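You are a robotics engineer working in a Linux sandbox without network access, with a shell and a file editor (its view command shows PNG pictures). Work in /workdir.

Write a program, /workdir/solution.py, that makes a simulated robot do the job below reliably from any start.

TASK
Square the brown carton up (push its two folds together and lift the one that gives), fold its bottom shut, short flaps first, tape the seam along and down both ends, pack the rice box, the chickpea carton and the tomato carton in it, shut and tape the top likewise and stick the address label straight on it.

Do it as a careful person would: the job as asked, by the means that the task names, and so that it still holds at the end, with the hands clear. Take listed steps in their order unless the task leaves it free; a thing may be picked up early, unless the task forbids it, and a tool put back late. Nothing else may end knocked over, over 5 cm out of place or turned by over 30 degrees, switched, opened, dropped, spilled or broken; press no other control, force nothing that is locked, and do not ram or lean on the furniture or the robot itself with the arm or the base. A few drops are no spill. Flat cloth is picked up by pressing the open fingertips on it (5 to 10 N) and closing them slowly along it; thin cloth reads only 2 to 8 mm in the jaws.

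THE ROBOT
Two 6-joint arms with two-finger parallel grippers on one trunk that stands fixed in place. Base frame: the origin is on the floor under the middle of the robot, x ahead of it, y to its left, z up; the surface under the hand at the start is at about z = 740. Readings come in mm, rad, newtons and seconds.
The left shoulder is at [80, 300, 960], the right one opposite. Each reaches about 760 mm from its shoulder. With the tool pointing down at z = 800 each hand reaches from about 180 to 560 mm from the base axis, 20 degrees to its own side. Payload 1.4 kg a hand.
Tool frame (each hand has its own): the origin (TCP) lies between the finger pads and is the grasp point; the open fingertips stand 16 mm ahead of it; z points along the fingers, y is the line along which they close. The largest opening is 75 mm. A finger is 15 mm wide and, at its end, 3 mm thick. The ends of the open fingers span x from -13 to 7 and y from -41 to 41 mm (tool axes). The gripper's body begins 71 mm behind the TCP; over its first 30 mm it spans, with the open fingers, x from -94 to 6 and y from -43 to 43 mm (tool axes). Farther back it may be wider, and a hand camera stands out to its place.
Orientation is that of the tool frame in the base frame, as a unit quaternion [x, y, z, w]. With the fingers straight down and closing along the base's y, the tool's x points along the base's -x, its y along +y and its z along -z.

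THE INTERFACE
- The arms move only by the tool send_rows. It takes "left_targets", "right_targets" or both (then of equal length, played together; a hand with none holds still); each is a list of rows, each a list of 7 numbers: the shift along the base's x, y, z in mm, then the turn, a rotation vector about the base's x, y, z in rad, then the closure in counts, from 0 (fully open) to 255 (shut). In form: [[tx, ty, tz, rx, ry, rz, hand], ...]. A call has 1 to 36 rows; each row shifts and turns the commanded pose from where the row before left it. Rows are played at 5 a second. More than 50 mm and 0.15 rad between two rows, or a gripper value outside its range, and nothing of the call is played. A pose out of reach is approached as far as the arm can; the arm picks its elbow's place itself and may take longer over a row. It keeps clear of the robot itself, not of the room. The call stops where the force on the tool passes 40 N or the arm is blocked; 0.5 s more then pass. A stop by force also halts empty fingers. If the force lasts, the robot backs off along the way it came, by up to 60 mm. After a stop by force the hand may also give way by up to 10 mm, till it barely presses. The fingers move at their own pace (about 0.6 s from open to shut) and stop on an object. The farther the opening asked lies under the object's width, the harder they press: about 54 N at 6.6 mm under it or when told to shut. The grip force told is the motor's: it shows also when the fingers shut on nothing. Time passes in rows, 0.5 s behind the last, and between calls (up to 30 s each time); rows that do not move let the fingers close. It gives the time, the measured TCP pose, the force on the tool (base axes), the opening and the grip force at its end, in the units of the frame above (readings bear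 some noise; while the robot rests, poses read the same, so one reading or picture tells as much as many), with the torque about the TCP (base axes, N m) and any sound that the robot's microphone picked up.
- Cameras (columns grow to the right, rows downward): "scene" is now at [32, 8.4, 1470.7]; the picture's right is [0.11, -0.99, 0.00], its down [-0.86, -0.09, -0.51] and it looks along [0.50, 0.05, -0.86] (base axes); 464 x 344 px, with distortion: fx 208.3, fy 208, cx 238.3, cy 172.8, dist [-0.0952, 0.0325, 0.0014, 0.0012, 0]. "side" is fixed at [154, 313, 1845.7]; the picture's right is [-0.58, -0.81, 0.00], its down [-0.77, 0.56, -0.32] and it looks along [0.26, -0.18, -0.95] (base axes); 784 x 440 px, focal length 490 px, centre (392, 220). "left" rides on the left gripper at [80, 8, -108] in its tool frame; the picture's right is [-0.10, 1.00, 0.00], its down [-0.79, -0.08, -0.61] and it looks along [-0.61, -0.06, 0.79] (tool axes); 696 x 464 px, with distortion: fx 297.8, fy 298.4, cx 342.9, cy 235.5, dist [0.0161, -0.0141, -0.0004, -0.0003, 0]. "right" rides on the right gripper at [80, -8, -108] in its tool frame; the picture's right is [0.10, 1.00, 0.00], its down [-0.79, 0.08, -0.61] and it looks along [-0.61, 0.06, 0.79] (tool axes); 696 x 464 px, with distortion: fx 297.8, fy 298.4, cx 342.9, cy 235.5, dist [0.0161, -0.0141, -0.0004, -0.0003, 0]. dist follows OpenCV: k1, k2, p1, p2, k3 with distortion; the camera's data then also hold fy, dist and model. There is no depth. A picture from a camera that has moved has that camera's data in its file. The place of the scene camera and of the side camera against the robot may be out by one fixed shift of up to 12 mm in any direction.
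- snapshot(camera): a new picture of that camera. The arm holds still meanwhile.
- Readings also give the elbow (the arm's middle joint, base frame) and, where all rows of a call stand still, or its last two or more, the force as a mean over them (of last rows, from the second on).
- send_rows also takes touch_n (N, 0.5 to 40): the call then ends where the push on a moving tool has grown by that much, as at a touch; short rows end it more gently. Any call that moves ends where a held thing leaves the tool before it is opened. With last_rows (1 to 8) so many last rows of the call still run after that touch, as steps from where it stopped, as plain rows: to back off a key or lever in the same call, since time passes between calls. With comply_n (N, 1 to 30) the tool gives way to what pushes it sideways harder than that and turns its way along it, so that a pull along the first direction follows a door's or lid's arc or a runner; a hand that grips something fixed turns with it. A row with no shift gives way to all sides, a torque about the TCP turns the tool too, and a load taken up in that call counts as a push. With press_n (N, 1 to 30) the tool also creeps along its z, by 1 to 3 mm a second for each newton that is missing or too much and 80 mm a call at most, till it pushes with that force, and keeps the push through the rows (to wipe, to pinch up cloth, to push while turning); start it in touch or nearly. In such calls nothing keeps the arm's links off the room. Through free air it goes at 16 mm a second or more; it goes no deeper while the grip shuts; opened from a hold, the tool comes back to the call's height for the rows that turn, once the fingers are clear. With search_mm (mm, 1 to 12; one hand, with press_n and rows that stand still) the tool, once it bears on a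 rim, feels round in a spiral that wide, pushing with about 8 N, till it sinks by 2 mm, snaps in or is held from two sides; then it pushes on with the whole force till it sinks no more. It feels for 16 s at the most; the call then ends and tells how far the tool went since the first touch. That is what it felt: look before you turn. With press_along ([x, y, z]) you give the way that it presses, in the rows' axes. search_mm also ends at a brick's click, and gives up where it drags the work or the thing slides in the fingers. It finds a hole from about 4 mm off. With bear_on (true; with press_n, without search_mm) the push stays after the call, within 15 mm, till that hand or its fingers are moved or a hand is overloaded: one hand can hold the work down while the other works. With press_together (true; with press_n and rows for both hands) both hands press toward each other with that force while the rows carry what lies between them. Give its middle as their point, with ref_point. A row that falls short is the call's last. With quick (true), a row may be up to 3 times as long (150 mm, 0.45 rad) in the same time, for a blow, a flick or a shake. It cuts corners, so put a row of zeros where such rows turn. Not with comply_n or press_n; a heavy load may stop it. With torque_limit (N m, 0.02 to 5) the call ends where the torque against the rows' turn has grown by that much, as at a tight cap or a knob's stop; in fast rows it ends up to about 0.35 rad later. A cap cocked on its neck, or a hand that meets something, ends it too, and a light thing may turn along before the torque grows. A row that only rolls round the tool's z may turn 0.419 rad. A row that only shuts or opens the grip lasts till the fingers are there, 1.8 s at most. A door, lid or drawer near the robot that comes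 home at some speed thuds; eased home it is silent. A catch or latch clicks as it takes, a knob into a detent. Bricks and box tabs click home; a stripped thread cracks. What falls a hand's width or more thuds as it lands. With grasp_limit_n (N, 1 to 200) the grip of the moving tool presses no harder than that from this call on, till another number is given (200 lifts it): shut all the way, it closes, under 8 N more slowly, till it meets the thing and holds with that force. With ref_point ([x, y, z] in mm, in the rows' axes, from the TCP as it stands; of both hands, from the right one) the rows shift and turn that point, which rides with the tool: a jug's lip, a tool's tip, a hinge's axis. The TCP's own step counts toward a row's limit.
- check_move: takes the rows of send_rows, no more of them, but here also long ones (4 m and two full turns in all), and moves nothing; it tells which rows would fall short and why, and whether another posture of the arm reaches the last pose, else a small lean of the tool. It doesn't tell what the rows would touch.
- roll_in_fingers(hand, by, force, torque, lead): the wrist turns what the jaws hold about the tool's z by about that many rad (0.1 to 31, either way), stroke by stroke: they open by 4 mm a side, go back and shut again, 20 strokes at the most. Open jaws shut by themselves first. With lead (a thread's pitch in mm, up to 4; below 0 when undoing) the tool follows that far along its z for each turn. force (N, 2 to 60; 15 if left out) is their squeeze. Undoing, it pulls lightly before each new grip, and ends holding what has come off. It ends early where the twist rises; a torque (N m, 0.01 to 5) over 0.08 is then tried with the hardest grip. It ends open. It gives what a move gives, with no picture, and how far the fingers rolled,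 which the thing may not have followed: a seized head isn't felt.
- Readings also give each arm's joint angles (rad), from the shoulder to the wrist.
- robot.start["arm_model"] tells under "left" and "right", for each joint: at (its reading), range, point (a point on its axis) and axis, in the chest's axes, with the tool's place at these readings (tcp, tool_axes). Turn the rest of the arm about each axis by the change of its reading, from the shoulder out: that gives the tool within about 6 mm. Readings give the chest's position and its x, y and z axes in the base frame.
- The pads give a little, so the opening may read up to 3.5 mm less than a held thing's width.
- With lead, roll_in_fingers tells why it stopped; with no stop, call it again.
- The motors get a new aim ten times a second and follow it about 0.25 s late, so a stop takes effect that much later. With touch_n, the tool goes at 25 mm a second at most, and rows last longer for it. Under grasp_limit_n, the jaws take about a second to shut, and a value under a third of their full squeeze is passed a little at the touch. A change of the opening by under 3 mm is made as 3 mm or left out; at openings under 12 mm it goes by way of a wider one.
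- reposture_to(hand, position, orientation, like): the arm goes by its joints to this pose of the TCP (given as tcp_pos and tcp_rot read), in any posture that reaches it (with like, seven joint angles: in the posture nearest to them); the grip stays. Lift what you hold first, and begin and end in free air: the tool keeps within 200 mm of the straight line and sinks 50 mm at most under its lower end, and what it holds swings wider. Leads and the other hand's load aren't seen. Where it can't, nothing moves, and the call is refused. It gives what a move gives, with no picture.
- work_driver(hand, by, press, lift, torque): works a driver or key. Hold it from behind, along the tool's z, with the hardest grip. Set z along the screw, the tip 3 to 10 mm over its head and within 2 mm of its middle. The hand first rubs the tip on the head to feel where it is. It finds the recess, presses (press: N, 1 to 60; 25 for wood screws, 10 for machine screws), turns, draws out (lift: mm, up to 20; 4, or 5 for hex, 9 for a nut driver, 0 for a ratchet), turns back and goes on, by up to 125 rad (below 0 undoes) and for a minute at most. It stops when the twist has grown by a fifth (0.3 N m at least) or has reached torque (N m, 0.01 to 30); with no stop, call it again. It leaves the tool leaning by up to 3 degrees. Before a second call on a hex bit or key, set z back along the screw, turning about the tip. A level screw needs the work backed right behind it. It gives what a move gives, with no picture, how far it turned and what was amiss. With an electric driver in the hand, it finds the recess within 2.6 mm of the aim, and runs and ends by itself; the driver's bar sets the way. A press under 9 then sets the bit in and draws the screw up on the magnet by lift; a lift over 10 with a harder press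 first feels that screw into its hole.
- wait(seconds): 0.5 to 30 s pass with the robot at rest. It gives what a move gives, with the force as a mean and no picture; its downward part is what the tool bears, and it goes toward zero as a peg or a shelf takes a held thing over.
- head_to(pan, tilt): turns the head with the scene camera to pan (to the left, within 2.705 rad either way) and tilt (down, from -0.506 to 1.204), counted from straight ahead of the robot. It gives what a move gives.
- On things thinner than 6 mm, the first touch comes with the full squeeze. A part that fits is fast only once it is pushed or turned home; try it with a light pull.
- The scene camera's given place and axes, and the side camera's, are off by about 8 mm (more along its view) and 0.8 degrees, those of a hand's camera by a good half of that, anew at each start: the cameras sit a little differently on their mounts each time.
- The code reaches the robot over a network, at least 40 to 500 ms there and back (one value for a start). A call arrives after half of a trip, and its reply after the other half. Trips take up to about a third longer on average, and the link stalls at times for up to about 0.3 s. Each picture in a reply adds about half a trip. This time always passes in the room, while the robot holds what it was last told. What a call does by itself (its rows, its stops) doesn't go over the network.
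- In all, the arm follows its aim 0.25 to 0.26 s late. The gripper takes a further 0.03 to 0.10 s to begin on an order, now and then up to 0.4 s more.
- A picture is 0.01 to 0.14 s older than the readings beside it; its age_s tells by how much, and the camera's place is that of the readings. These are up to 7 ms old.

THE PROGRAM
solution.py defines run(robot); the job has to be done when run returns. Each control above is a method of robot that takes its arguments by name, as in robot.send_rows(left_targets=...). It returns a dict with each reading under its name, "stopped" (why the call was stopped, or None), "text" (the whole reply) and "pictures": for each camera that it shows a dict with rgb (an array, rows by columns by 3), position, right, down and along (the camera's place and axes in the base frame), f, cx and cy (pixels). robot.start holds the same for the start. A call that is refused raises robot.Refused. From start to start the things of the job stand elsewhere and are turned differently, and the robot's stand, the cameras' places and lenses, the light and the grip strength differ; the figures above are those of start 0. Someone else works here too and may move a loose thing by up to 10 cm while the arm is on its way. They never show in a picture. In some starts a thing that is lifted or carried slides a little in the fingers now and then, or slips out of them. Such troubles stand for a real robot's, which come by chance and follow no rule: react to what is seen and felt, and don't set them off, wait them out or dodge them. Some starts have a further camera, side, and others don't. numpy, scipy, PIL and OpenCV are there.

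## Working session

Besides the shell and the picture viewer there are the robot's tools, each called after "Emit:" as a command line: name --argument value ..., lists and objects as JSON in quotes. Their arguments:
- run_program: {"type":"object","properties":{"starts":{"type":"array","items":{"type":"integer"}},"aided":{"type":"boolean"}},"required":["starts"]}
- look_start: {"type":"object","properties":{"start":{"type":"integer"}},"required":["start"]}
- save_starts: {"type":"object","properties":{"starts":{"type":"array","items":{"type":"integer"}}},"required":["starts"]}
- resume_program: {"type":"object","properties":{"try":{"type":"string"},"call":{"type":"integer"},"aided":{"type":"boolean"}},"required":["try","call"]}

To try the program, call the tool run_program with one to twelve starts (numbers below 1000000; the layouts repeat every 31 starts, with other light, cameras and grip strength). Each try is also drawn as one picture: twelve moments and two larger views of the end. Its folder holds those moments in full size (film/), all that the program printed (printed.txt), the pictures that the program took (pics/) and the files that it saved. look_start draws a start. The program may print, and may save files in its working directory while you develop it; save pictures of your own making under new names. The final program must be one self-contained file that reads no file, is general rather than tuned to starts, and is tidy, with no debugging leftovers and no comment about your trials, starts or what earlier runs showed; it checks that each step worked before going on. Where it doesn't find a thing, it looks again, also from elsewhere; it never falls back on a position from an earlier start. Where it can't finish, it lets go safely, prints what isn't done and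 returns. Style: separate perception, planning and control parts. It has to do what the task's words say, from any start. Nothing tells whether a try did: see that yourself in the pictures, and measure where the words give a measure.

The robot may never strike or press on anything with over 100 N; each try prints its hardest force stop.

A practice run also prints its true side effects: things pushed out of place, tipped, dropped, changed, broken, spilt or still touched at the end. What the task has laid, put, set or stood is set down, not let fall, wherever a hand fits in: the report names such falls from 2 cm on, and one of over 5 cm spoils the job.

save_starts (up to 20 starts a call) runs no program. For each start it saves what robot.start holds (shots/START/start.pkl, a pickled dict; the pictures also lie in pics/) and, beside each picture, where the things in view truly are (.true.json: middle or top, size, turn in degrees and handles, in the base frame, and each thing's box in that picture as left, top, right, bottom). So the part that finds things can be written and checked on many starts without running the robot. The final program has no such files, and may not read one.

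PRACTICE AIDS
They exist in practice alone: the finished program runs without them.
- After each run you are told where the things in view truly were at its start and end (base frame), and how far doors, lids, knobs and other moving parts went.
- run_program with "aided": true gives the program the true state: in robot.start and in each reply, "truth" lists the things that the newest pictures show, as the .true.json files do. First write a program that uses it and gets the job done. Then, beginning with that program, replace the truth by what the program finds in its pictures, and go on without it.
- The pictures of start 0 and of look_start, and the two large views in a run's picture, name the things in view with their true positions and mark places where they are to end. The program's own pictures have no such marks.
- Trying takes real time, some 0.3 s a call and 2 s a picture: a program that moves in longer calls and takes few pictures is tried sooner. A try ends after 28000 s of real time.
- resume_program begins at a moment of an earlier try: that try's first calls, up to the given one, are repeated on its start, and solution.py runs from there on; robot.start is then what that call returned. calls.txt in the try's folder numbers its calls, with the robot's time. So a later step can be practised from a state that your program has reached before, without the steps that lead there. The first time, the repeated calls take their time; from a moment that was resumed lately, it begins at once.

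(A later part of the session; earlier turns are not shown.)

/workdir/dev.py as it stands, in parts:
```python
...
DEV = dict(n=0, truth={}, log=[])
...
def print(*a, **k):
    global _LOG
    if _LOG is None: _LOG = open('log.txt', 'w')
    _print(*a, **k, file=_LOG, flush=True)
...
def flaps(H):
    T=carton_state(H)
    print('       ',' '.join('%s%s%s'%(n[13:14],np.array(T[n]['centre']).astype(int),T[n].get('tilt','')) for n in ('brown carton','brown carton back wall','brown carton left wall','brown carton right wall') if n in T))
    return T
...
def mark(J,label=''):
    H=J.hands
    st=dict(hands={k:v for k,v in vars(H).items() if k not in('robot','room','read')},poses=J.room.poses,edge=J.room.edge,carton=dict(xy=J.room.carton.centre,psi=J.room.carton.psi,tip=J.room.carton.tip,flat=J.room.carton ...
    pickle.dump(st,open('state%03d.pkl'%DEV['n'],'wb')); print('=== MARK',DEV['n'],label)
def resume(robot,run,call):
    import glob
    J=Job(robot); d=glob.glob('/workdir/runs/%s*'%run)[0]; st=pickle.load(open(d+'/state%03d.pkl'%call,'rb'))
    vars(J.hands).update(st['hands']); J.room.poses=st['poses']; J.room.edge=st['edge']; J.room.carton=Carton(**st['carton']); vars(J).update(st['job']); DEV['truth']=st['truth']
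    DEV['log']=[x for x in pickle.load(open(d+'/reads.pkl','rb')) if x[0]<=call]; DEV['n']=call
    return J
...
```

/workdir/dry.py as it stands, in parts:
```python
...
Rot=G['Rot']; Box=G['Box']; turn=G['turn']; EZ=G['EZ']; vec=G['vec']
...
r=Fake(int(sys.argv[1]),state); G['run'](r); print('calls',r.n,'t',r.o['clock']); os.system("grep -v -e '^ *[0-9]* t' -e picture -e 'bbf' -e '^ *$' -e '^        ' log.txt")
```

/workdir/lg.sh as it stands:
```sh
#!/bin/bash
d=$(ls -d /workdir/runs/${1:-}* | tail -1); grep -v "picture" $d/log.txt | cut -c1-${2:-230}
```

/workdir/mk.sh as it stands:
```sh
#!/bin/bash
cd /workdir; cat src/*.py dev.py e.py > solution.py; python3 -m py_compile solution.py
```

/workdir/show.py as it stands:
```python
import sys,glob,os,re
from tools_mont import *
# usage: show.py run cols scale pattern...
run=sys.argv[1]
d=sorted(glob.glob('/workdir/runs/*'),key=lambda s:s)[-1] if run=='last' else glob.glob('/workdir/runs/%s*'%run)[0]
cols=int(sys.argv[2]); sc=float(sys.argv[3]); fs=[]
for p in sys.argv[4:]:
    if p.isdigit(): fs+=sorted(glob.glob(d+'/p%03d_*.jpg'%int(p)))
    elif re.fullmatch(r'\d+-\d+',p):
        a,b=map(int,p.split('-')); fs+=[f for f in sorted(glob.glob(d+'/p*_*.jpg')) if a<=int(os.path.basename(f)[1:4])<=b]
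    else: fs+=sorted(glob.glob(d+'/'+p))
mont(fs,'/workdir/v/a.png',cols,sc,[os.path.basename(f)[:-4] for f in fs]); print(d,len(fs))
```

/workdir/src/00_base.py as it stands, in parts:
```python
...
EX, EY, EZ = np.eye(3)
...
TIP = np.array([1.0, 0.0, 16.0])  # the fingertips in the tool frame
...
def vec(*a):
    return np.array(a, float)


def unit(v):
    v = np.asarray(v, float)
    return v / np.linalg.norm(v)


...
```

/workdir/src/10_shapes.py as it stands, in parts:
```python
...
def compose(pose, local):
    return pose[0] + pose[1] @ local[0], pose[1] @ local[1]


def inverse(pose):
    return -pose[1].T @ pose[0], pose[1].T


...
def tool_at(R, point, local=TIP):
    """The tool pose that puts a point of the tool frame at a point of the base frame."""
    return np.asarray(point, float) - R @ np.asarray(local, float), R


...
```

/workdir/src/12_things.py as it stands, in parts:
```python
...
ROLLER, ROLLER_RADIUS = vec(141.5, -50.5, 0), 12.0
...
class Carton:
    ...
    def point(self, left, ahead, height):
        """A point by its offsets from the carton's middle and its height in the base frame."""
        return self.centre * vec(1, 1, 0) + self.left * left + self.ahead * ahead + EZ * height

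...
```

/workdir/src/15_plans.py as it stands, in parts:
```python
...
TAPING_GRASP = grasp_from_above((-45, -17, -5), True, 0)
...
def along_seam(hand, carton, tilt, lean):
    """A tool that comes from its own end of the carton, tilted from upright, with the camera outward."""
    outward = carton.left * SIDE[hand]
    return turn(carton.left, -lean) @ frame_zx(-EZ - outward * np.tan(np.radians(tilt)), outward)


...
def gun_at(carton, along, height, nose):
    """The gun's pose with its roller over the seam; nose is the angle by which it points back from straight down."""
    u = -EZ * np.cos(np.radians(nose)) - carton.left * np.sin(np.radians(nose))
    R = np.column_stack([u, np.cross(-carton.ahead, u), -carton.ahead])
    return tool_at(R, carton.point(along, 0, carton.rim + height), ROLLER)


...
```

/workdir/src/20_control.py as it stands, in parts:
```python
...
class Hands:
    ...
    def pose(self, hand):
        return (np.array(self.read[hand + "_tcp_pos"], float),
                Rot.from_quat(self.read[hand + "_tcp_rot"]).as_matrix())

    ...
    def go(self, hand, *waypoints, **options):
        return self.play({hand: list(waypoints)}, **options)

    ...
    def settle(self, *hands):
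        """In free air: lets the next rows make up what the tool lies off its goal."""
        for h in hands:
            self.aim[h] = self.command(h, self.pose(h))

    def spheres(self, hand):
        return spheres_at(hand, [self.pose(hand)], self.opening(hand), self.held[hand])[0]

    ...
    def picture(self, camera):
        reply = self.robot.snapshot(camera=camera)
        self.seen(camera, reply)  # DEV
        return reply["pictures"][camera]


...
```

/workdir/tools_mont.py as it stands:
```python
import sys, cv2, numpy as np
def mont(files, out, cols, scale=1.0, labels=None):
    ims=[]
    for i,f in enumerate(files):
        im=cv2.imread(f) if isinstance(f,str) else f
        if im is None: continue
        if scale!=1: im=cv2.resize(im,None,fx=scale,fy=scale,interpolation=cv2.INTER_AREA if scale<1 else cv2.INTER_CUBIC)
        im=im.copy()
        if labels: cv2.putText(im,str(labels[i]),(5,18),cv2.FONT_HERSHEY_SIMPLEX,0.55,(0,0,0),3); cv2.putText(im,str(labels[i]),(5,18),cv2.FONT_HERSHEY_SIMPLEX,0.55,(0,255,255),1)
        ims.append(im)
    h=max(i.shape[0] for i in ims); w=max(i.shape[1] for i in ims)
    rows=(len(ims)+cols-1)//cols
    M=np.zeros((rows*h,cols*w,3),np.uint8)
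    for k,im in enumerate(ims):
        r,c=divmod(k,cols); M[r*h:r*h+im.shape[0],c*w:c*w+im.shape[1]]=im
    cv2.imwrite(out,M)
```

Emit:
resume_program --try "035_start20" --call 87 --aided true

```text
start 20: the program ran to its end; ended at 228 s after 36 calls; force stops 0; side effects: kit carton back bottom is still touched; kit carton front bottom is still touched; kit gun is still touched; picture: runs/037_start20/film.png
truly, at the start (base frame, mm): brown carton middle [498.0, -26.0, 742.0], turned -85.0 degrees; rice box middle [381.0, 338.0, 760.0], turned 3.0 degrees; brown carton inside top [454.0, -30.0, 828.0], turned -85.0 degrees; chickpea carton middle [424.0, 209.0, 761.0], turned 163.0 degrees; tomato carton middle [335.0, -531.0, 759.0], turned 114.0 degrees; address label middle [658.0, 221.0, 815.0], turned -88.0 degrees; brown carton back bottom flap middle [419.0, -203.0, 752.0], turned to 0.0 degrees (shut 90.0, open 0.0); brown carton front bottom flap middle [405.0, -34.0, 742.0], turned to 0.0 degrees (shut 90.0, open 0.0); brown carton left bottom flap middle [406.0, 2.0, 749.0], turned to 0.0 degrees (shut 90.0, open 0.0); brown carton back wall middle [512.0, -195.0, 752.0], turned to 178.0 degrees (shut 90.0, open 0.0); brown carton left wall middle [496.0, 9.0, 749.0], turned to 2.0 degrees (shut 90.0, open 0.0); brown carton left top flap middle [585.0, 16.0, 749.0], turned to 0.0 degrees (shut 90.0, open 0.0); brown carton back top flap middle [606.0, -188.0, 752.0], turned to 0.0 degrees (shut 90.0, open 0.0); label feeder middle [684.0, 222.0, 777.0], turned -88.0 degrees; brown carton front top flap middle [592.0, -19.0, 742.0], turned to 0.0 degrees (shut 90.0, open 0.0); red tape gun middle [556.0, -405.0,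 769.0], turned 7.0 degrees
truly, at the end (base frame, mm): brown carton middle [389.0, -86.0, 876.0], turned -75.0 degrees; rice box middle [381.0, 338.0, 760.0], turned 3.0 degrees; brown carton inside top [473.0, -63.0, 921.0], turned -75.0 degrees; chickpea carton middle [538.0, 338.0, 761.0], turned 136.0 degrees; tomato carton middle [335.0, -531.0, 759.0], turned 114.0 degrees; address label middle [658.0, 221.0, 815.0], turned -88.0 degrees; brown carton left bottom flap middle [451.0, 10.0, 921.0], turned to 92.9 degrees (shut 90.0, open 0.0); red tape gun middle [540.0, -303.0, 1010.0], turned 121.0 degrees; brown carton left wall middle [441.0, 52.0, 876.0], turned to 87.7 degrees (shut 90.0, open 0.0); brown carton back bottom flap middle [518.0, -57.0, 939.0], turned to 73.9 degrees (shut 90.0, open 0.0); brown carton front bottom flap middle [430.0, -74.0, 929.0], turned to 87.7 degrees (shut 90.0, open 0.0); brown carton back wall middle [558.0, -46.0, 876.0], turned to 92.3 degrees (shut 90.0, open 0.0); brown carton left top flap middle [441.0, 51.0, 787.0], turned to 1.1 degrees (shut 90.0, open 0.0); brown carton right bottom flap middle [496.0, -141.0, 921.0], turned to 93.3 degrees (shut 90.0, open 0.0); brown carton back top flap middle [557.0, -46.0, 783.0], turned to 0.8 degrees (shut 90.0, open 0.0); brown carton right wall middle [506.0, -183.0, 876.0], turned to 87.7 degrees (shut 90.0, open 0.0)
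truly, parts that move: brown carton back bottom flap turns from 90 (shut) to 0 (open) degrees: 0 at the start, -1.5 to 90.3 on the way, 73.9 at the end; brown carton front bottom flap turns from 90 (shut) to 0 (open) degrees: 0 at the start, -1.1 to 88.8 on the way, 87.7 at the end; brown carton left bottom flap turns from 90 (shut) to 0 (open) degrees: 0 at the start, 0 to 172 on the way, 92.9 at the end; brown carton back wall turns from 90 (shut) to 0 (open) degrees: 178 at the start, 87.9 to 178 on the way, 92.3 at the end; brown carton left wall turns from 90 (shut) to 0 (open) degrees: 2 at the start, 2 to 92.1 on the way, 87.7 at the end; brown carton left top flap turns from 90 (shut) to 0 (open) degrees: 0 at the start, 0 to 1.2 on the way, 1.1 at the end; brown carton back top flap turns from 90 (shut) to 0 (open) degrees: 0 at the start, 0 to 5.3 on the way, 0.8 at the end; brown carton front top flap turns from 90 (shut) to 0 (open) degrees: 0 at the start, -3.2 to 0.3 on the way, 0.3 at the end
```

```bash
cd /workdir && ./lg.sh 037 260; python3 show.py 037 3 0.7 '*_left.jpg' '*_right.jpg' '*_scene.jpg' 'film/11*'
```

```text
 88 t158.1 | l [474 121 1040] e[-0.5 0.2 1.2] r[0 0 0] F[-1 0 -2] o0.0 | r [479 -124 1040] e[0.1 1. -1.9] r[0 0 0] F[-1 1 -1] o0.0 
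    best reach the long flaps 0.93 (20, 55, 0)
    best reach the long flaps 0.38 (0, 45, -90)
 89 t164.5 | l [349 -59 1003] e[0.7 0.4 1.4] r[0 0 0] F[0 0 -1] o0.0 
 90 t168.4 | r [579 -73 1034] e[0.8 0.2 -0.1] r[0 0 0] F[0 -1 -1] o0.0 
 91 t172.7 | l [446 -58 937] e[-2.7 -8.3 12.6] r[-3 0 -2] F[-2 2 6] o0.0 | r [497 -75 936] e[13.2 6.7 19. ] r[2 -5 0] F[-1 0 6] o0.0 
     bbf=90 btf=5 bw=87 fbf=88 ftf=-3 lbf=93 lw=92 rbf=93 rw=92 | inside [496 -12 921] y-95 t | 
        [410  -5 876]90 b[583 -14 876] l[507 112 876] r[ 486 -130  876]
 93 t174.2 | l [446 -58 1012] e[-2. -1.1 -0.7] r[0 0 0] F[0 0 -1] o0.0 | r [497 -75 1011] e[-0.  0.6 -2.1] r[0 0 0] F[0 -1 -1] o0.0 
     bbf=45 btf=1 bw=90 fbf=45 ftf=0 lbf=93 lw=89 rbf=93 rw=89 | inside [493  -6 921] y-94 t | 
        [406   0 876]90 b[579 -15 876] l[502 114 876] r[ 484 -129  876]
     bbf=45 btf=1 bw=90 fbf=45 ftf=0 lbf=93 lw=89 rbf=93 rw=89 | inside [493  -6 921] y-94 t | 
   carton [493.   -7.5 875.5] 86.0 was [478.   -1.5 875.5] 91.0
=== MARK 95 long
 96 t179.2 | l [501 168 895] e[-0.8 -0.3 0.7] r[0 0 0] F[2 1 0] o0.0 
 97 t182.0 | r [476 -183 895] e[0.6 -0.2 -1.4] r[0 0 0] F[-2 1 -1] o0.0 
 98 t183.4 | l [499 136 895] e[-0.3 -0.1 -1.6] r[0 0 0] F[2 1 0] o0.0 | r [479 -151 895] e[-1.5 -0.3 0.1] r[0 0 0] F[0 0 1] o0.0 
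 99 t188.4 | l [434 53 882] e[0. 0. 0.] r[0 0 0] F[-1 5 2] o0.0 | r [512 -200 883] e[0. 0. 0.] r[0 0 0] F[2 -6 1] o0.0 
     bbf=43 btf=1 bw=92 fbf=45 ftf=0 lbf=92 ltf=1 lw=87 rbf=93 rw=87 | inside [480 -69 921] y-72 t | 
        [398 -95 876]90 b[565 -48 876] l[444  44 876] r[ 519 -188  876]
101 t190.8 | l [425 100 895] e[0.4 -8.4 5.3] r[-2 -1 -1] F[0 0 0] o0.0 | r [510 -242 895] e[-10.2 12.9  5.8] r[3 3 1] F[-3 1 0] o0.0 
     bbf=43 btf=1 bw=92 fbf=44 ftf=0 lbf=92 ltf=1 lw=87 rbf=93 rw=87 | inside [473 -62 921] y-75 t | 
        [389 -85 876]90 b[558 -46 876] l[442  52 876] r[ 506 -183  876]
     bbf=43 btf=1 bw=92 fbf=44 ftf=0 lbf=92 ltf=1 lw=87 rbf=93 rw=87 | inside [473 -62 921] y-75 t | 
   carton [474.  -65.5 875.5] 105.0 was [472.  -70.  875.5] 104
=== MARK 103 shifted
105 t199.7 | r [477 -606 861] e[-0.1 0.2 1.1] r[-1 0 0] F[2 -1 -1] o75.0 
106 t200.5 | r [470 -617 839] e[0.1 0.9 2.3] r[-1 0 0] F[3 -2 0] o75.0 
108 t202.2 | r [470 -605 764] e[-1.3 -1.6 -0.2] r[0 0 0] F[-1 1 0] o75.0 
109 t204.4 | r [470 -605 764] e[1.5 -2.8 1.1] r[0 -1 -1] F[1 -1 3] o21.9 
110 t205.8 | r [476 -603 840] e[-5.4 -3.6 -7.8] r[-1 2 -1] F[-2 2 -3] o21.9 
=== MARK 110 gun
111 t212.9 | r [542 -291 1092] e[-2.  -1.1 -21.5] r[1 4 -1] F[2 0 -4] o21.8 
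112 t220.7 | l [362 -32 1039] e[-0.7 0.2 0.5] r[0 0 0] F[2 -2 0] o0.0 
=== MARK 115 ready
116 t223.4 | l [447  35 1025] e[0.2 0.8 -1.3] r[1 0 0] F[1 0 1] o74.9 
117 t225.0 | l [447 35 950] e[6.7 -7. 15.7] r[-3 -3 -1] F[0 2 7] o75.0 
118 t226.6 | l [447 35 925] e[16.7 -12.8 27.2] r[-5 -7 -2] F[1 -1 10] o75.0 
     bbf=75 bw=92 fbf=87 ftf=0 lbf=92 ltf=1 lw=87 rbf=93 | inside [473 -63 921] y-75 t | pe gun [ 540 -303 1010] y121 t87 | 
        [389 -86 876]90 b[558 -46 876] l[441  52 876]
120 t227.9 | l [453 32 933] e[12.9 -10.8 20.9] r[-4 -5 -2] F[0 1 9] o75.0 
     bbf=74 bw=92 fbf=87 ftf=0 lbf=92 ltf=1 lw=87 rbf=93 | inside [473 -63 921] y-75 t | pe gun [ 540 -303 1010] y121 t87 | 
        [389 -86 876]90 b[558 -46 876] l[441  52 876]
=== MARK 121 held
/workdir/runs/037_start20 7
```

View /workdir/v/a.png

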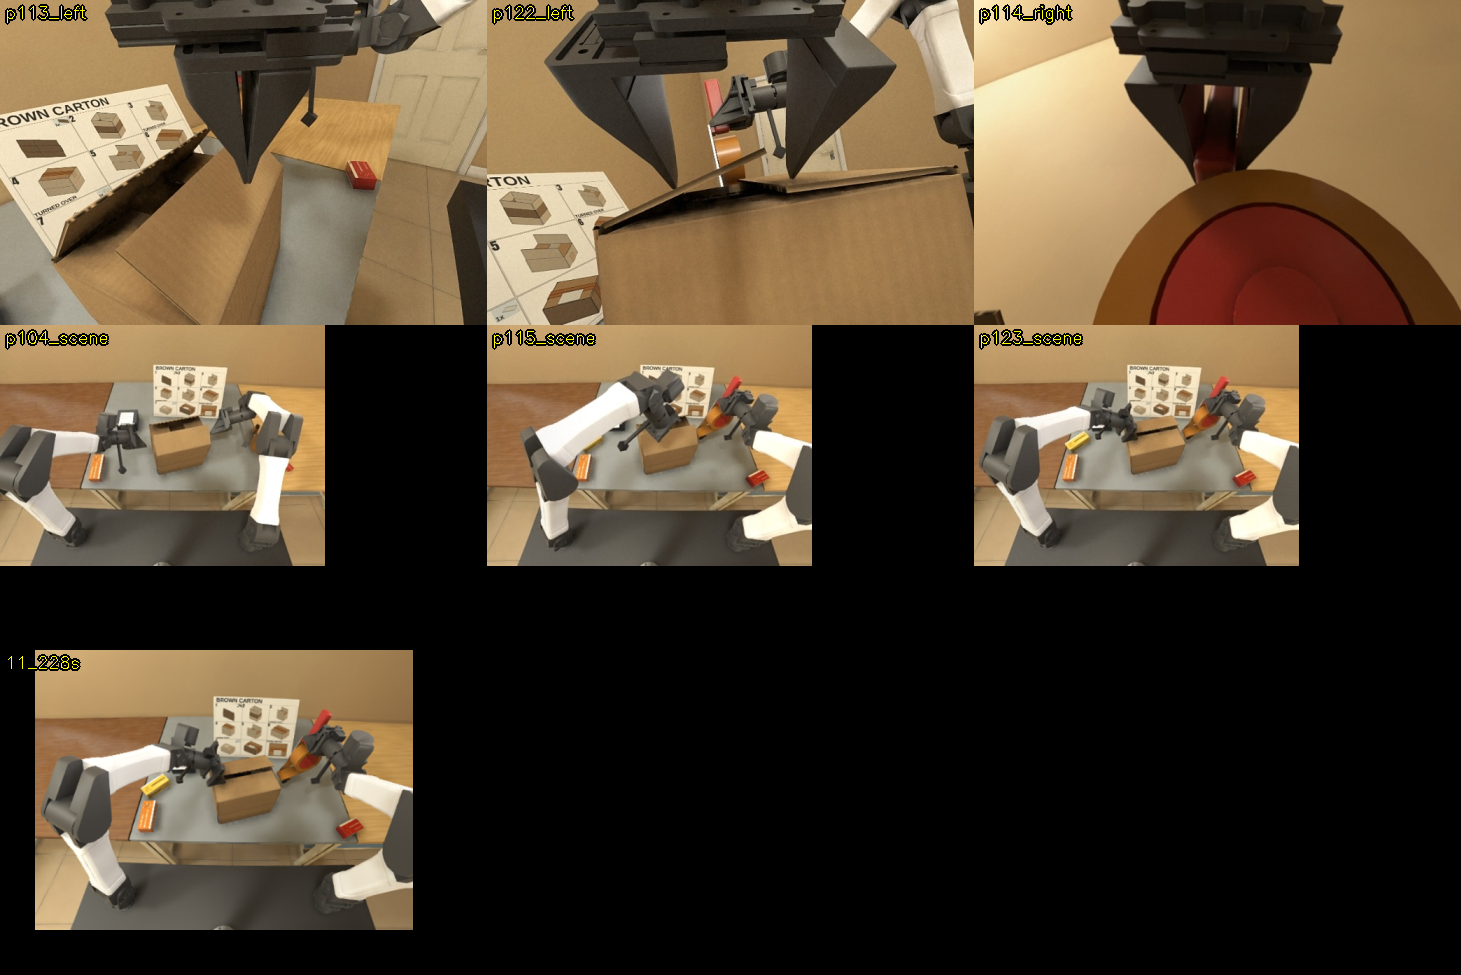

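```bash
cd /workdir; cat > t13.py <<'E'
import glob,sys,pickle
exec(''.join(open(f).read() for f in sorted(glob.glob('src/[01]*.py'))))
np.set_printoptions(precision=1,suppress=True)
for n in ('107','119'):
    d=pickle.load(open(glob.glob('runs/037*/p%s_side.pkl'%n)[0],'rb'))
    print(d['truth'].get('red tape gun')); r=d['read']
    p,R=np.array(r['right_tcp_pos']),Rot.from_quat(r['right_tcp_rot']).as_matrix()
    g=compose((p,R),inverse(TAPING_GRASP)); print(g[0],g[1].T*100, g[0]+g[1]@ROLLER)
E
python3 t13.py; python3 show.py 037 2 1.0 122 113
```

```text
{'name': 'red tape gun', 'centre': [502.0, -569.0, 769.0], 'size': [307.0, 125.0, 58.0], 'yaw': 27.0, 'tilt': 0, 'foot_top_z': [740.0, 798.0], 'handles': [[427.0, -627.0, 769.0]]}
[ 499.8 -578.8  845.9] [[ 86.3  50.6  -0.6]
 [-50.6  86.3  -0.7]
 [  0.2   0.9 100. ]] [ 647.4 -550.8  845.4]
{'name': 'red tape gun', 'centre': [540.0, -303.0, 1010.0], 'size': [307.0, 125.0, 58.0], 'yaw': 121.0, 'tilt': 87, 'foot_top_z': [846.0, 1175.0], 'handles': [[546.0, -303.0, 1105.0]]}
[ 538.1 -302.8 1023.8] [[ -2.6  14.2 -99. ]
 [ 25.4 -95.6 -14.4]
 [-96.7 -25.5  -1.2]] [ 521.7 -234.4  891. ]
/workdir/runs/037_start20 2
```

```bash
cd /workdir && python3 - <<'E'
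s=open('src/20_control.py').read()
s=s.replace('''    def spheres(self, hand):''','''    def trim(self, hand, normal):
        """In touch: lets the next rows make up what the tool lies off its goal, but for the way along the normal."""
        (p, R), (aim_p, aim_R), (goal_p, goal_R) = self.pose(hand), self.aim[hand], self.goal[hand]
        off = p - goal_p
        self.aim[hand] = aim_p + off - normal * (off @ normal), R @ goal_R.T @ aim_R

    def spheres(self, hand):''')
open('src/20_control.py','w').write(s)
E
cat > e.py <<'E'
def gunpose(J,along,height,nose,push=None,ahead=0):
    p,R=compose(gun_at(J.room.carton,along,height,nose),TAPING_GRASP)
    local=compose(inverse(TAPING_GRASP),(ROLLER,np.eye(3)))[0]
    return p+J.room.carton.ahead*ahead,R,([] if push is None else [(push,local)])
def roller(J):
    c=J.room.carton; g=compose(J.hands.pose('right'),inverse(TAPING_GRASP)); r=g[0]+g[1]@ROLLER-c.point(0,0,c.rim)
    T=flaps(J.hands); t=T.get('red tape gun'); tr=''
    if t and 'handles' in t:
        d=unit(np.array(t['handles'][0])-t['centre']); d0=unit(g[1]@vec(-93.2,-17.6,0)); Rt=Rot.from_rotvec(np.cross(d0,d)).as_matrix()@g[1]
        q=np.array(t['centre'])+Rt@ROLLER-c.point(0,0,c.rim); tr=vec(q@c.left,q@c.ahead,q[2]), 'w up %.1f'%np.degrees(Rt[2,2])
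    print('     ROLLER read',vec(r@c.left,r@c.ahead,r[2]),'true',tr, [n for n in T if 'carton' not in n and 'box' not in n])
def exp(robot):
    J=resume(robot,'037_start20',121); H=J.hands; room=J.room; c=room.carton; DEV['watch']=()
    hold=tool_at(along_seam('left',c,38,0),c.point(92,0,c.rim))+([(-EZ*12,TIP)],)
    H.go('left',hold,speed=40,rest=1); H.trim('left',EZ); H.go('left',hold,rest=1); flaps(H)
    H.go('right',gunpose(J,-158,-32,-8,ahead=8),speed=60,rest=1); H.settle('right'); roller(J); H.picture('left'); mark(J,'held')
    H.go('right',gunpose(J,-118,-32,-8,ahead=8),touch_n=3); roller(J)
    H.go('right',gunpose(J,-135.5,-32,-8,c.left*6,8),speed=20,rest=3); roller(J); mark(J,'wall')
    H.go('right',gunpose(J,-135.5,8,-8,c.left*5,8),speed=20); roller(J);  H.picture('left'); H.picture('scene')
    H.go('right',gunpose(J,-130,13,-8,c.left*4-EZ*4,5),gunpose(J,-115,12,-5,c.left*3-EZ*8,2),gunpose(J,-60,12,0,c.left*3-EZ*8),speed=30); roller(J); H.picture('left')
    H.go('right',gunpose(J,15,12,0,c.left*3-EZ*8),speed=30); roller(J); H.picture('left'); H.picture('scene'); mark(J,'half')
E
./mk.sh; time python3 dry.py 20 037_start20 121 | tail -30
```

```text
     ROLLER read [-158.3    8.   -31.1] true (array([-272.9,   99. , -232.4]), 'w up -48.2') ['address label', 'label feeder', 'red tape gun']
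=== MARK 127 held
     ROLLER read [-115.8    8.9  -30.5] true (array([-271.8,   99.4, -230.6]), 'w up -48.3') ['address label', 'label feeder', 'red tape gun']
     ROLLER read [-87.9  -5.6 -26.4] true (array([-262.2,   92.9, -229.1]), 'w up -47.3') ['address label', 'label feeder', 'red tape gun']
=== MARK 131 wall
     ROLLER read [-95.4  -3.1  12.8] true (array([-263.9,   94.1, -229.4]), 'w up -47.5') ['address label', 'label feeder', 'red tape gun']
     ROLLER read [-39.5 -34.8 -24.5] true (array([-281.4,   84.5, -257. ]), 'w up -42.1') ['address label', 'label feeder', 'red tape gun']
     ROLLER read [ 32.5 -32.4 -23.1] true (array([-282.6,   85.7, -256.6]), 'w up -42.5') ['address label', 'label feeder', 'red tape gun']
=== MARK 142 half
calls 21 t 244.09999999999997
real	0m0.432s
user	0m0.570s
sys	0m0.049s
```

Emit:
resume_program --try "037_start20" --call 121 --aided true

```text
start 20: the program ran to its end; ended at 249 s after 21 calls; force stops 0; side effects: kit carton back bottom is still touched; kit carton front bottom is still touched; kit gun is still touched; picture: runs/038_start20/film.png
truly, at the start (base frame, mm): brown carton middle [498.0, -26.0, 742.0], turned -85.0 degrees; rice box middle [381.0, 338.0, 760.0], turned 3.0 degrees; brown carton inside top [454.0, -30.0, 828.0], turned -85.0 degrees; chickpea carton middle [424.0, 209.0, 761.0], turned 163.0 degrees; tomato carton middle [335.0, -531.0, 759.0], turned 114.0 degrees; address label middle [658.0, 221.0, 815.0], turned -88.0 degrees; brown carton back bottom flap middle [419.0, -203.0, 752.0], turned to 0.0 degrees (shut 90.0, open 0.0); brown carton front bottom flap middle [405.0, -34.0, 742.0], turned to 0.0 degrees (shut 90.0, open 0.0); brown carton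 left bottom flap middle [406.0, 2.0, 749.0], turned to 0.0 degrees (shut 90.0, open 0.0); brown carton back wall middle [512.0, -195.0, 752.0], turned to 178.0 degrees (shut 90.0, open 0.0); brown carton left wall middle [496.0, 9.0, 749.0], turned to 2.0 degrees (shut 90.0, open 0.0); brown carton left top flap middle [585.0, 16.0, 749.0], turned to 0.0 degrees (shut 90.0, open 0.0); brown carton back top flap middle [606.0, -188.0, 752.0], turned to 0.0 degrees (shut 90.0, open 0.0); label feeder middle [684.0, 222.0, 777.0], turned -88.0 degrees; brown carton front top flap middle [592.0, -19.0, 742.0], turned to 0.0 degrees (shut 90.0, open 0.0); red tape gun middle [556.0, -405.0, 769.0], turned 7.0 degrees
truly, at the end (base frame, mm): brown carton middle [358.0, -63.0, 891.0], turned -80.0 degrees; rice box middle [381.0, 338.0, 760.0], turned 3.0 degrees; brown carton inside top [442.0, -42.0, 936.0], turned -80.0 degrees; chickpea carton middle [538.0, 338.0, 761.0], turned 136.0 degrees; tomato carton middle [335.0, -531.0, 759.0], turned 114.0 degrees; address label middle [658.0, 221.0, 815.0], turned -88.0 degrees; brown carton left bottom flap middle [430.0, 37.0, 924.0], turned to 93.0 degrees (shut 90.0, open 0.0); red tape gun middle [480.0, -170.0, 1043.0], turned -108.0 degrees; brown carton left wall middle [423.0, 73.0, 873.0], turned to 91.3 degrees (shut 90.0, open 0.0); brown carton back bottom flap middle [485.0, -29.0, 941.0], turned to 90.4 degrees (shut 90.0, open 0.0); brown carton front bottom flap middle [399.0, -48.0, 941.0], turned to 90.4 degrees (shut 90.0, open 0.0); brown carton back wall middle [529.0, -29.0, 892.0], turned to 88.7 degrees (shut 90.0, open 0.0); brown carton right bottom flap middle [454.0, -116.0, 947.0], turned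 to 93.2 degrees (shut 90.0, open 0.0); brown carton left top flap middle [426.0, 59.0, 785.0], turned to 1.1 degrees (shut 90.0, open 0.0); brown carton right wall middle [464.0, -165.0, 910.0], turned to 91.3 degrees (shut 90.0, open 0.0); brown carton back top flap middle [537.0, -42.0, 799.0], turned to -7.9 degrees (shut 90.0, open 0.0)
truly, parts that move: brown carton back bottom flap turns from 90 (shut) to 0 (open) degrees: 0 at the start, -1.5 to 90.4 on the way, 90.4 at the end; brown carton front bottom flap turns from 90 (shut) to 0 (open) degrees: 0 at the start, -1.1 to 90.4 on the way, 90.4 at the end; brown carton left bottom flap turns from 90 (shut) to 0 (open) degrees: 0 at the start, 0 to 172 on the way, 93 at the end; brown carton back wall turns from 90 (shut) to 0 (open) degrees: 178 at the start, 87.9 to 178 on the way, 88.7 at the end; brown carton left wall turns from 90 (shut) to 0 (open) degrees: 2 at the start, 2 to 92.1 on the way, 91.3 at the end; brown carton left top flap turns from 90 (shut) to 0 (open) degrees: 0 at the start, 0 to 1.2 on the way, 1.1 at the end; brown carton back top flap turns from 90 (shut) to 0 (open) degrees: 0 at the start, -7.9 to 5.3 on the way, -7.9 at the end; brown carton front top flap turns from 90 (shut) to 0 (open) degrees: 0 at the start, -3.2 to 8.5 on the way, 8.5 at the end
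```

```bash
cd /workdir && ./lg.sh 038 260; python3 show.py 038 3 0.7 '*_left.jpg' '*_right.jpg' '*_scene.jpg'
```

```text
122 t229.6 | l [433 48 924] e[30. -22.5 26. ] r[-7 -9 -2] F[2 -2 11] o74.7 
123 t230.6 | l [433 48 924] e[20.6 -17.1 24.5] r[-5 -6 -2] F[5 -1 13] o74.8 
     bbf=87 btf=-5 bw=91 fbf=89 lbf=92 ltf=1 lw=88 rbf=93 rw=88 | inside [459 -58 926] y-75 t | 
        [376 -82 881]90 b[545 -42 882] l[430  56 876] r[ 491 -180  887]
125 t232.0 | r [545 -272 1100] e[-2.5  1.5 -21.5] r[0 5 1] F[1 0 -5] o21.8 
     bbf=87 btf=-5 bw=91 fbf=89 lbf=92 ltf=1 lw=88 rbf=93 rw=88 | inside [459 -57 926] y-75 t | 
        [376 -82 882]90 b[545 -42 882] l[429  56 876] r[ 491 -179  888]
     ROLLER read [-157.1    7.6  -30.8] true (array([-148.7,    5.6,  -40.4]), 'w up 2.2') ['address label', 'red tape gun']
=== MARK 127 held
128 t234.4 | r [535 -233 1101] e[-0.8 -6.8 -22.3] r[-2 4 -2] F[1 -2 -4] o21.8 
     bbf=89 btf=-5 bw=91 fbf=90 lbf=92 ltf=1 lw=88 rbf=93 rw=88 | inside [458 -56 927] y-75 t | 
        [375 -80 883]90 b[544 -41 883] l[429  57 875] r[ 490 -178  890]
     ROLLER read [-130.8   10.1  -32.6] true (array([-127.8,    8.8,  -45.8]), 'w up 1.7') ['address label', 'red tape gun']
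130 t236.6 | r [532 -229 1095] e[3.5 -17.7 -17.1] r[-6 2 -5] F[0 -4 -4] o21.8 
     bbf=90 btf=-6 bw=91 fbf=90 lbf=92 ltf=1 lw=88 rbf=93 rw=88 | inside [456 -52 930] y-76 t | 
        [373 -77 885]90 b[542 -37 886] l[427  60 875] r[ 488 -175  896]
     ROLLER read [-125.3    7.   -29.4] true (array([-123. ,    6.2,  -39.9]), 'w up 1.9') ['address label', 'red tape gun']
=== MARK 131 wall
132 t239.5 | r [533 -232 1136] e[2.1 -12.4 -21.6] r[-4 3 -3] F[1 -2 -5] o21.8 
     bbf=90 btf=-6 bw=91 fbf=90 ftf=7 lbf=92 ltf=1 lw=88 rbf=93 | inside [456 -51 930] y-76 t | 
        [373 -77 886]90 b[542 -37 886] l[427  61 875]
     ROLLER read [-122.5    5.4    7.6] true (array([-120.5,    3.7,   -3.5]), 'w up 2.4') ['address label', 'red tape gun']
136 t244.6 | r [498 -146 1109] e[4.5 -30.4 -14.6] r[-12  0 -6] F[3 -10 -3] o21.9 
     bbf=90 bw=90 fbf=90 ftf=8 lbf=92 ltf=1 lw=89 rbf=93 rw=89 | inside [453 -47 933] y-76 t | 
        [370 -73 888]90 b[539 -33 889] l[425  65 874] r[ 483 -170  903]
     ROLLER read [-109.7  -30.   -22.5] true (array([-115.6,  -33.4,  -35.2]), 'w up 9.3') ['address label', 'red tape gun']
139 t248.1 | r [479 -74 1111] e[4.2 -53.3 -21.7] r[-20  1 -10] F[1 -15  0] o23.4 
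     bbf=90 bw=88 fbf=90 ftf=8 lbf=93 ltf=1 lw=91 rbf=93 rw=91 | inside [443 -42 936] y-80 t | 
        [358 -63 891]90 b[529 -30 891] l[423  72 873] r[ 464 -165  909]
     ROLLER read [-81.8 -44.5 -24.8] true (array([-109. ,  -47.5,  -34.2]), 'w up 9.8') ['address label', 'red tape gun']
=== MARK 142 half
/workdir/runs/038_start20 6
```

View /workdir/v/a.png

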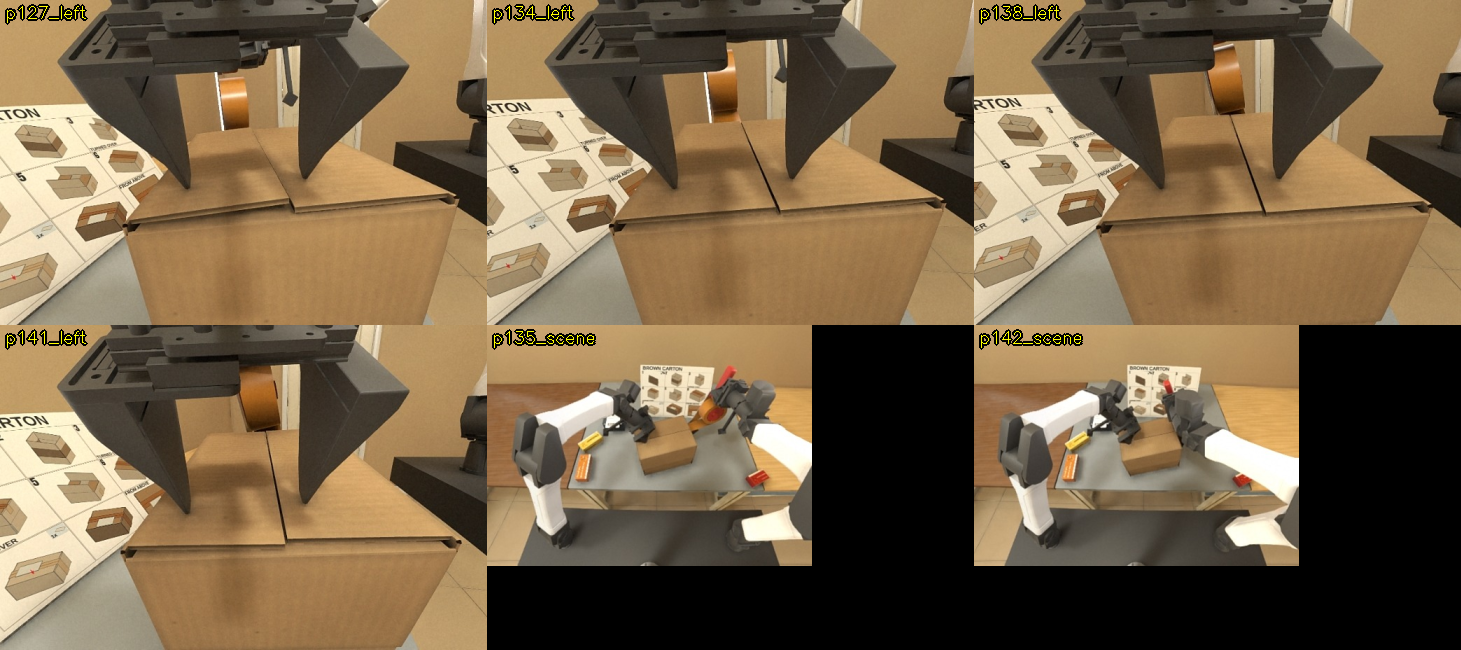

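```bash
cd /workdir && ls runs/016*/*.jpg runs/017*/*.jpg runs/00[3-6]*/*.jpg 2>/dev/null | tr '\n' ' '; ls v | tr '\n' ' '; python3 show.py 017 2 1.0 '*_left.jpg'
```

```text
runs/005_start0/p003_right.jpg runs/005_start0/p006_right.jpg runs/005_start0/p008_right.jpg runs/005_start0/p011_side.jpg runs/005_start0/p012_right.jpg runs/005_start0/p014_side.jpg runs/005_start0/p015_scene.jpg runs/005_start0/p018_left.jpg runs/005_start0/p020_left.jpg runs/005_start0/p022_left.jpg runs/005_start0/p025_side.jpg runs/005_start0/p026_scene.jpg runs/005_start0/p028_left.jpg runs/005_start0/p030_left.jpg runs/005_start0/p033_side.jpg runs/005_start0/p034_scene.jpg runs/005_start0/p036_left.jpg runs/005_start0/p038_left.jpg runs/006_start25/p002_left.jpg runs/006_start25/p003_right.jpg runs/006_start25/p009_left.jpg runs/006_start25/p010_right.jpg runs/006_start25/p011_side.jpg runs/006_start25/p013_side.jpg runs/006_start25/p015_side.jpg runs/006_start25/p017_side.jpg runs/006_start25/p019_side.jpg runs/006_start25/p021_side.jpg runs/006_start25/p023_side.jpg runs/006_start25/p025_side.jpg runs/006_start25/p026_left.jpg runs/006_start25/p027_right.jpg runs/006_start25/p028_scene.jpg runs/006_start25/p030_side.jpg runs/006_start25/p032_side.jpg runs/006_start25/p034_side.jpg runs/006_start25/p035_scene.jpg runs/016_start11/p068_side.jpg runs/016_start11/p070_right.jpg runs/016_start11/p074_side.jpg runs/016_start11/p076_side.jpg runs/016_start11/p078_scene.jpg runs/017_start11/p080_left.jpg runs/017_start11/p083_left.jpg runs/017_start11/p085_left.jpg runs/017_start11/p087_left.jpg runs/017_start11/p089_left.jpg runs/017_start11/p091_left.jpg runs/017_start11/p093_left.jpg runs/017_start11/p095_left.jpg runs/017_start11/p097_left.jpg runs/017_start11/p098_side.jpg a.png b.png /workdir/runs/017_start11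 9
```

View /workdir/v/a.png

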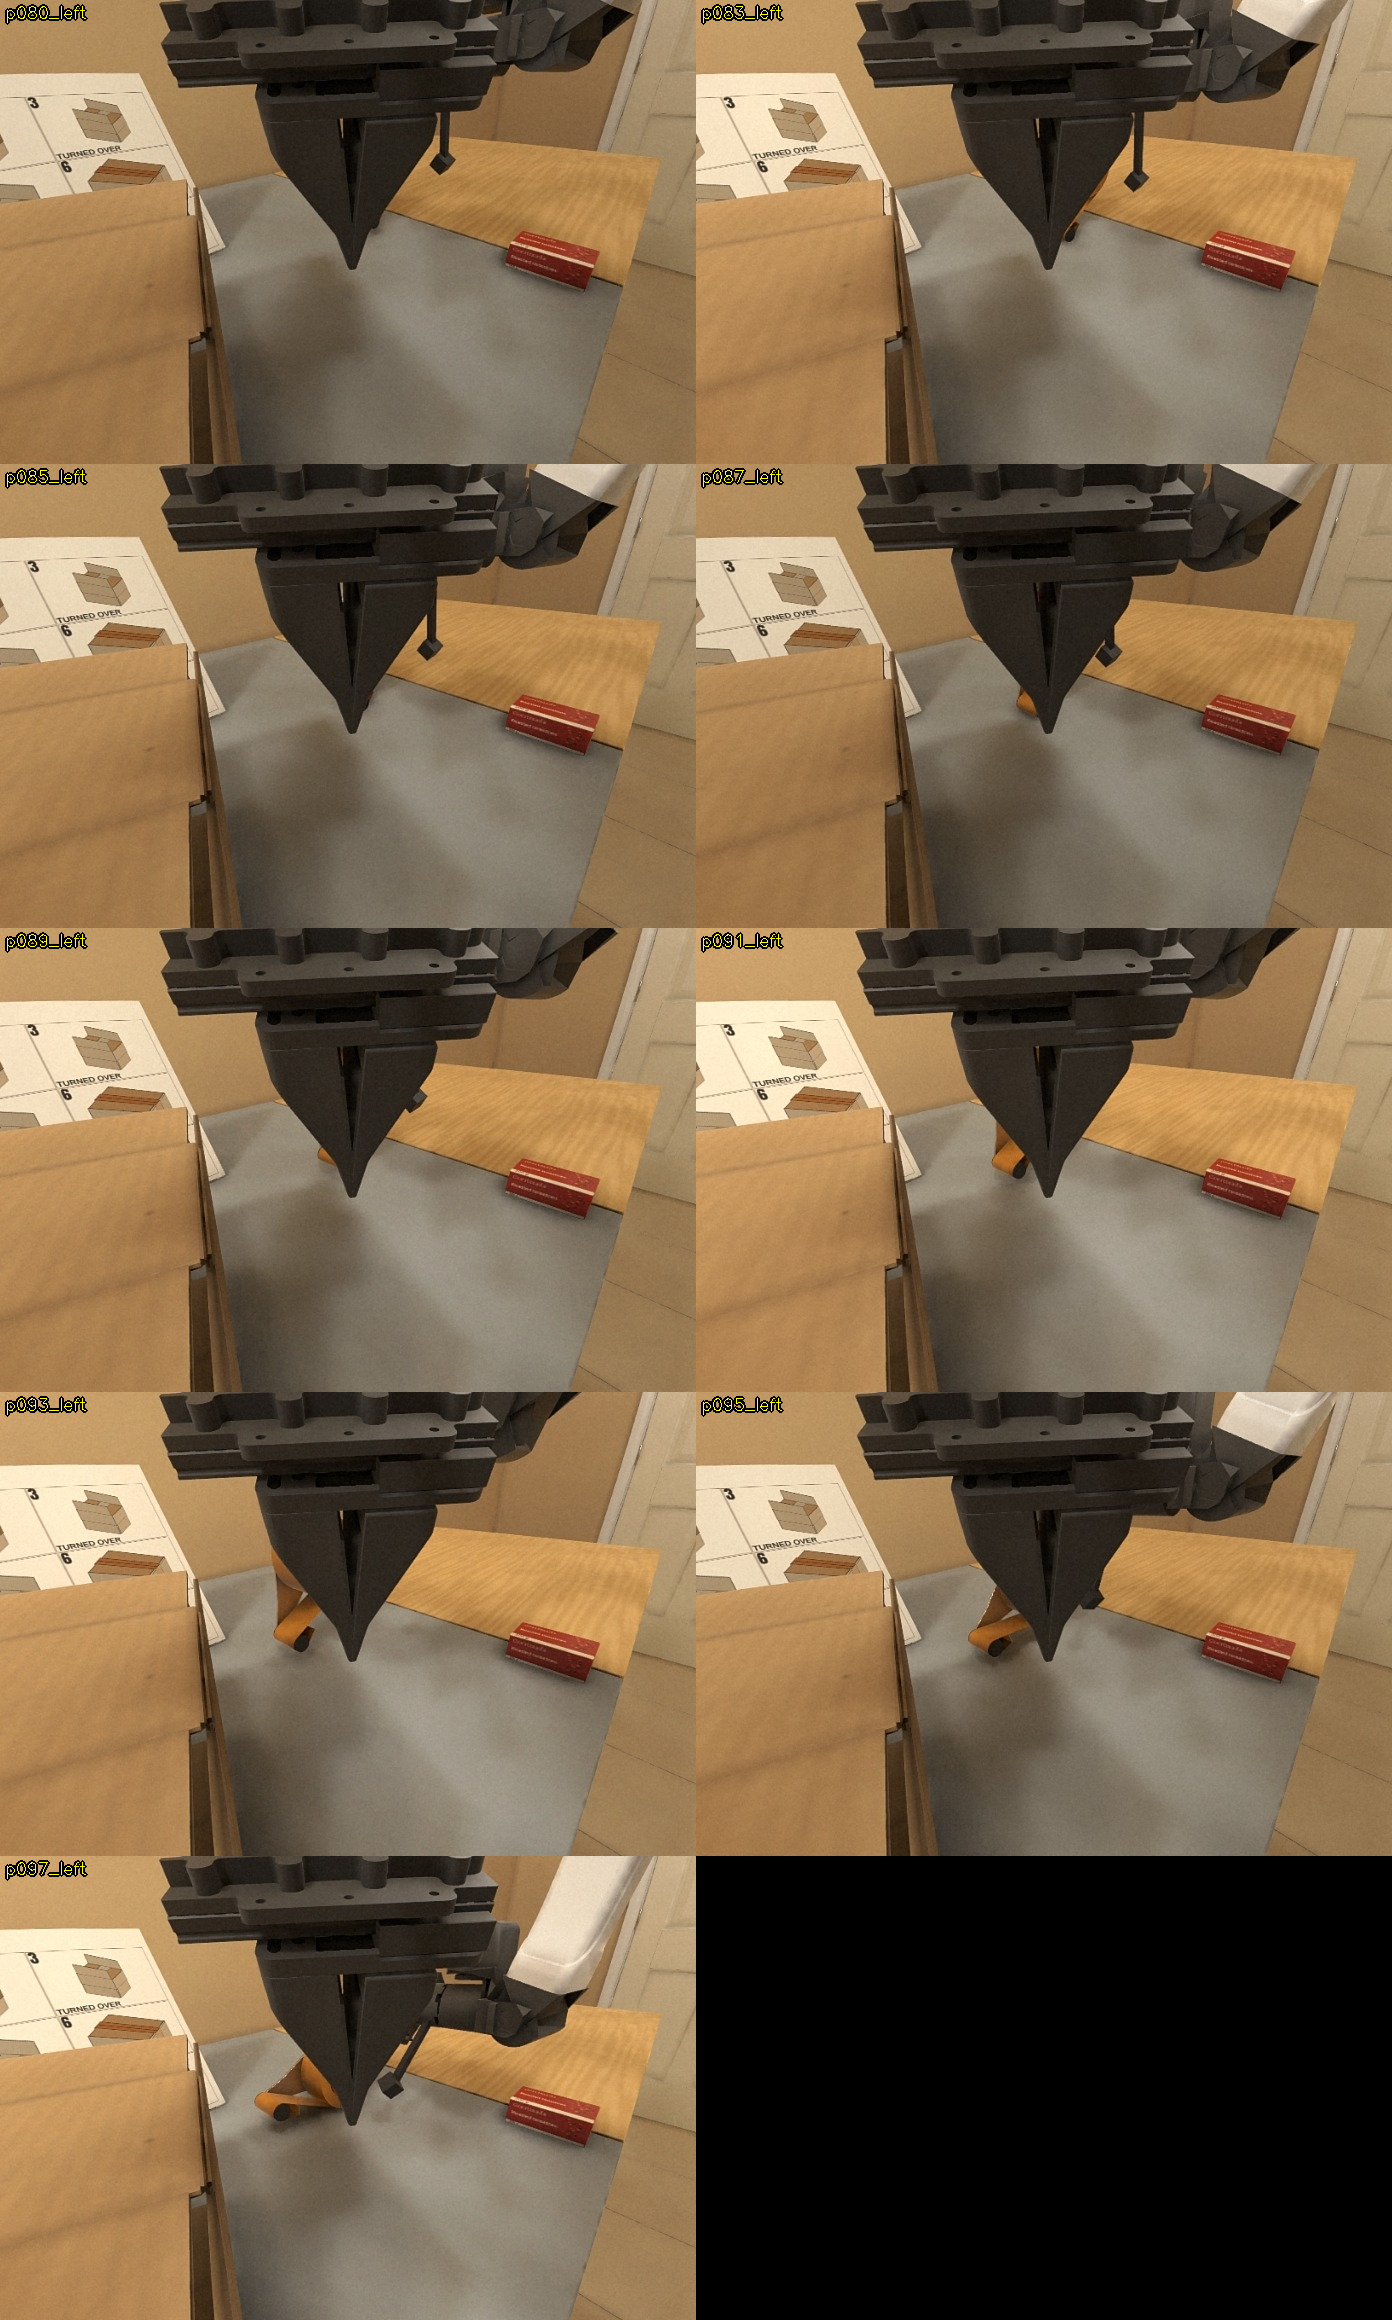

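```bash
cd /workdir && python3 show.py 005 3 0.66 3 6 8 18 20 22 28 30 36
```

```text
/workdir/runs/005_start0 9
```

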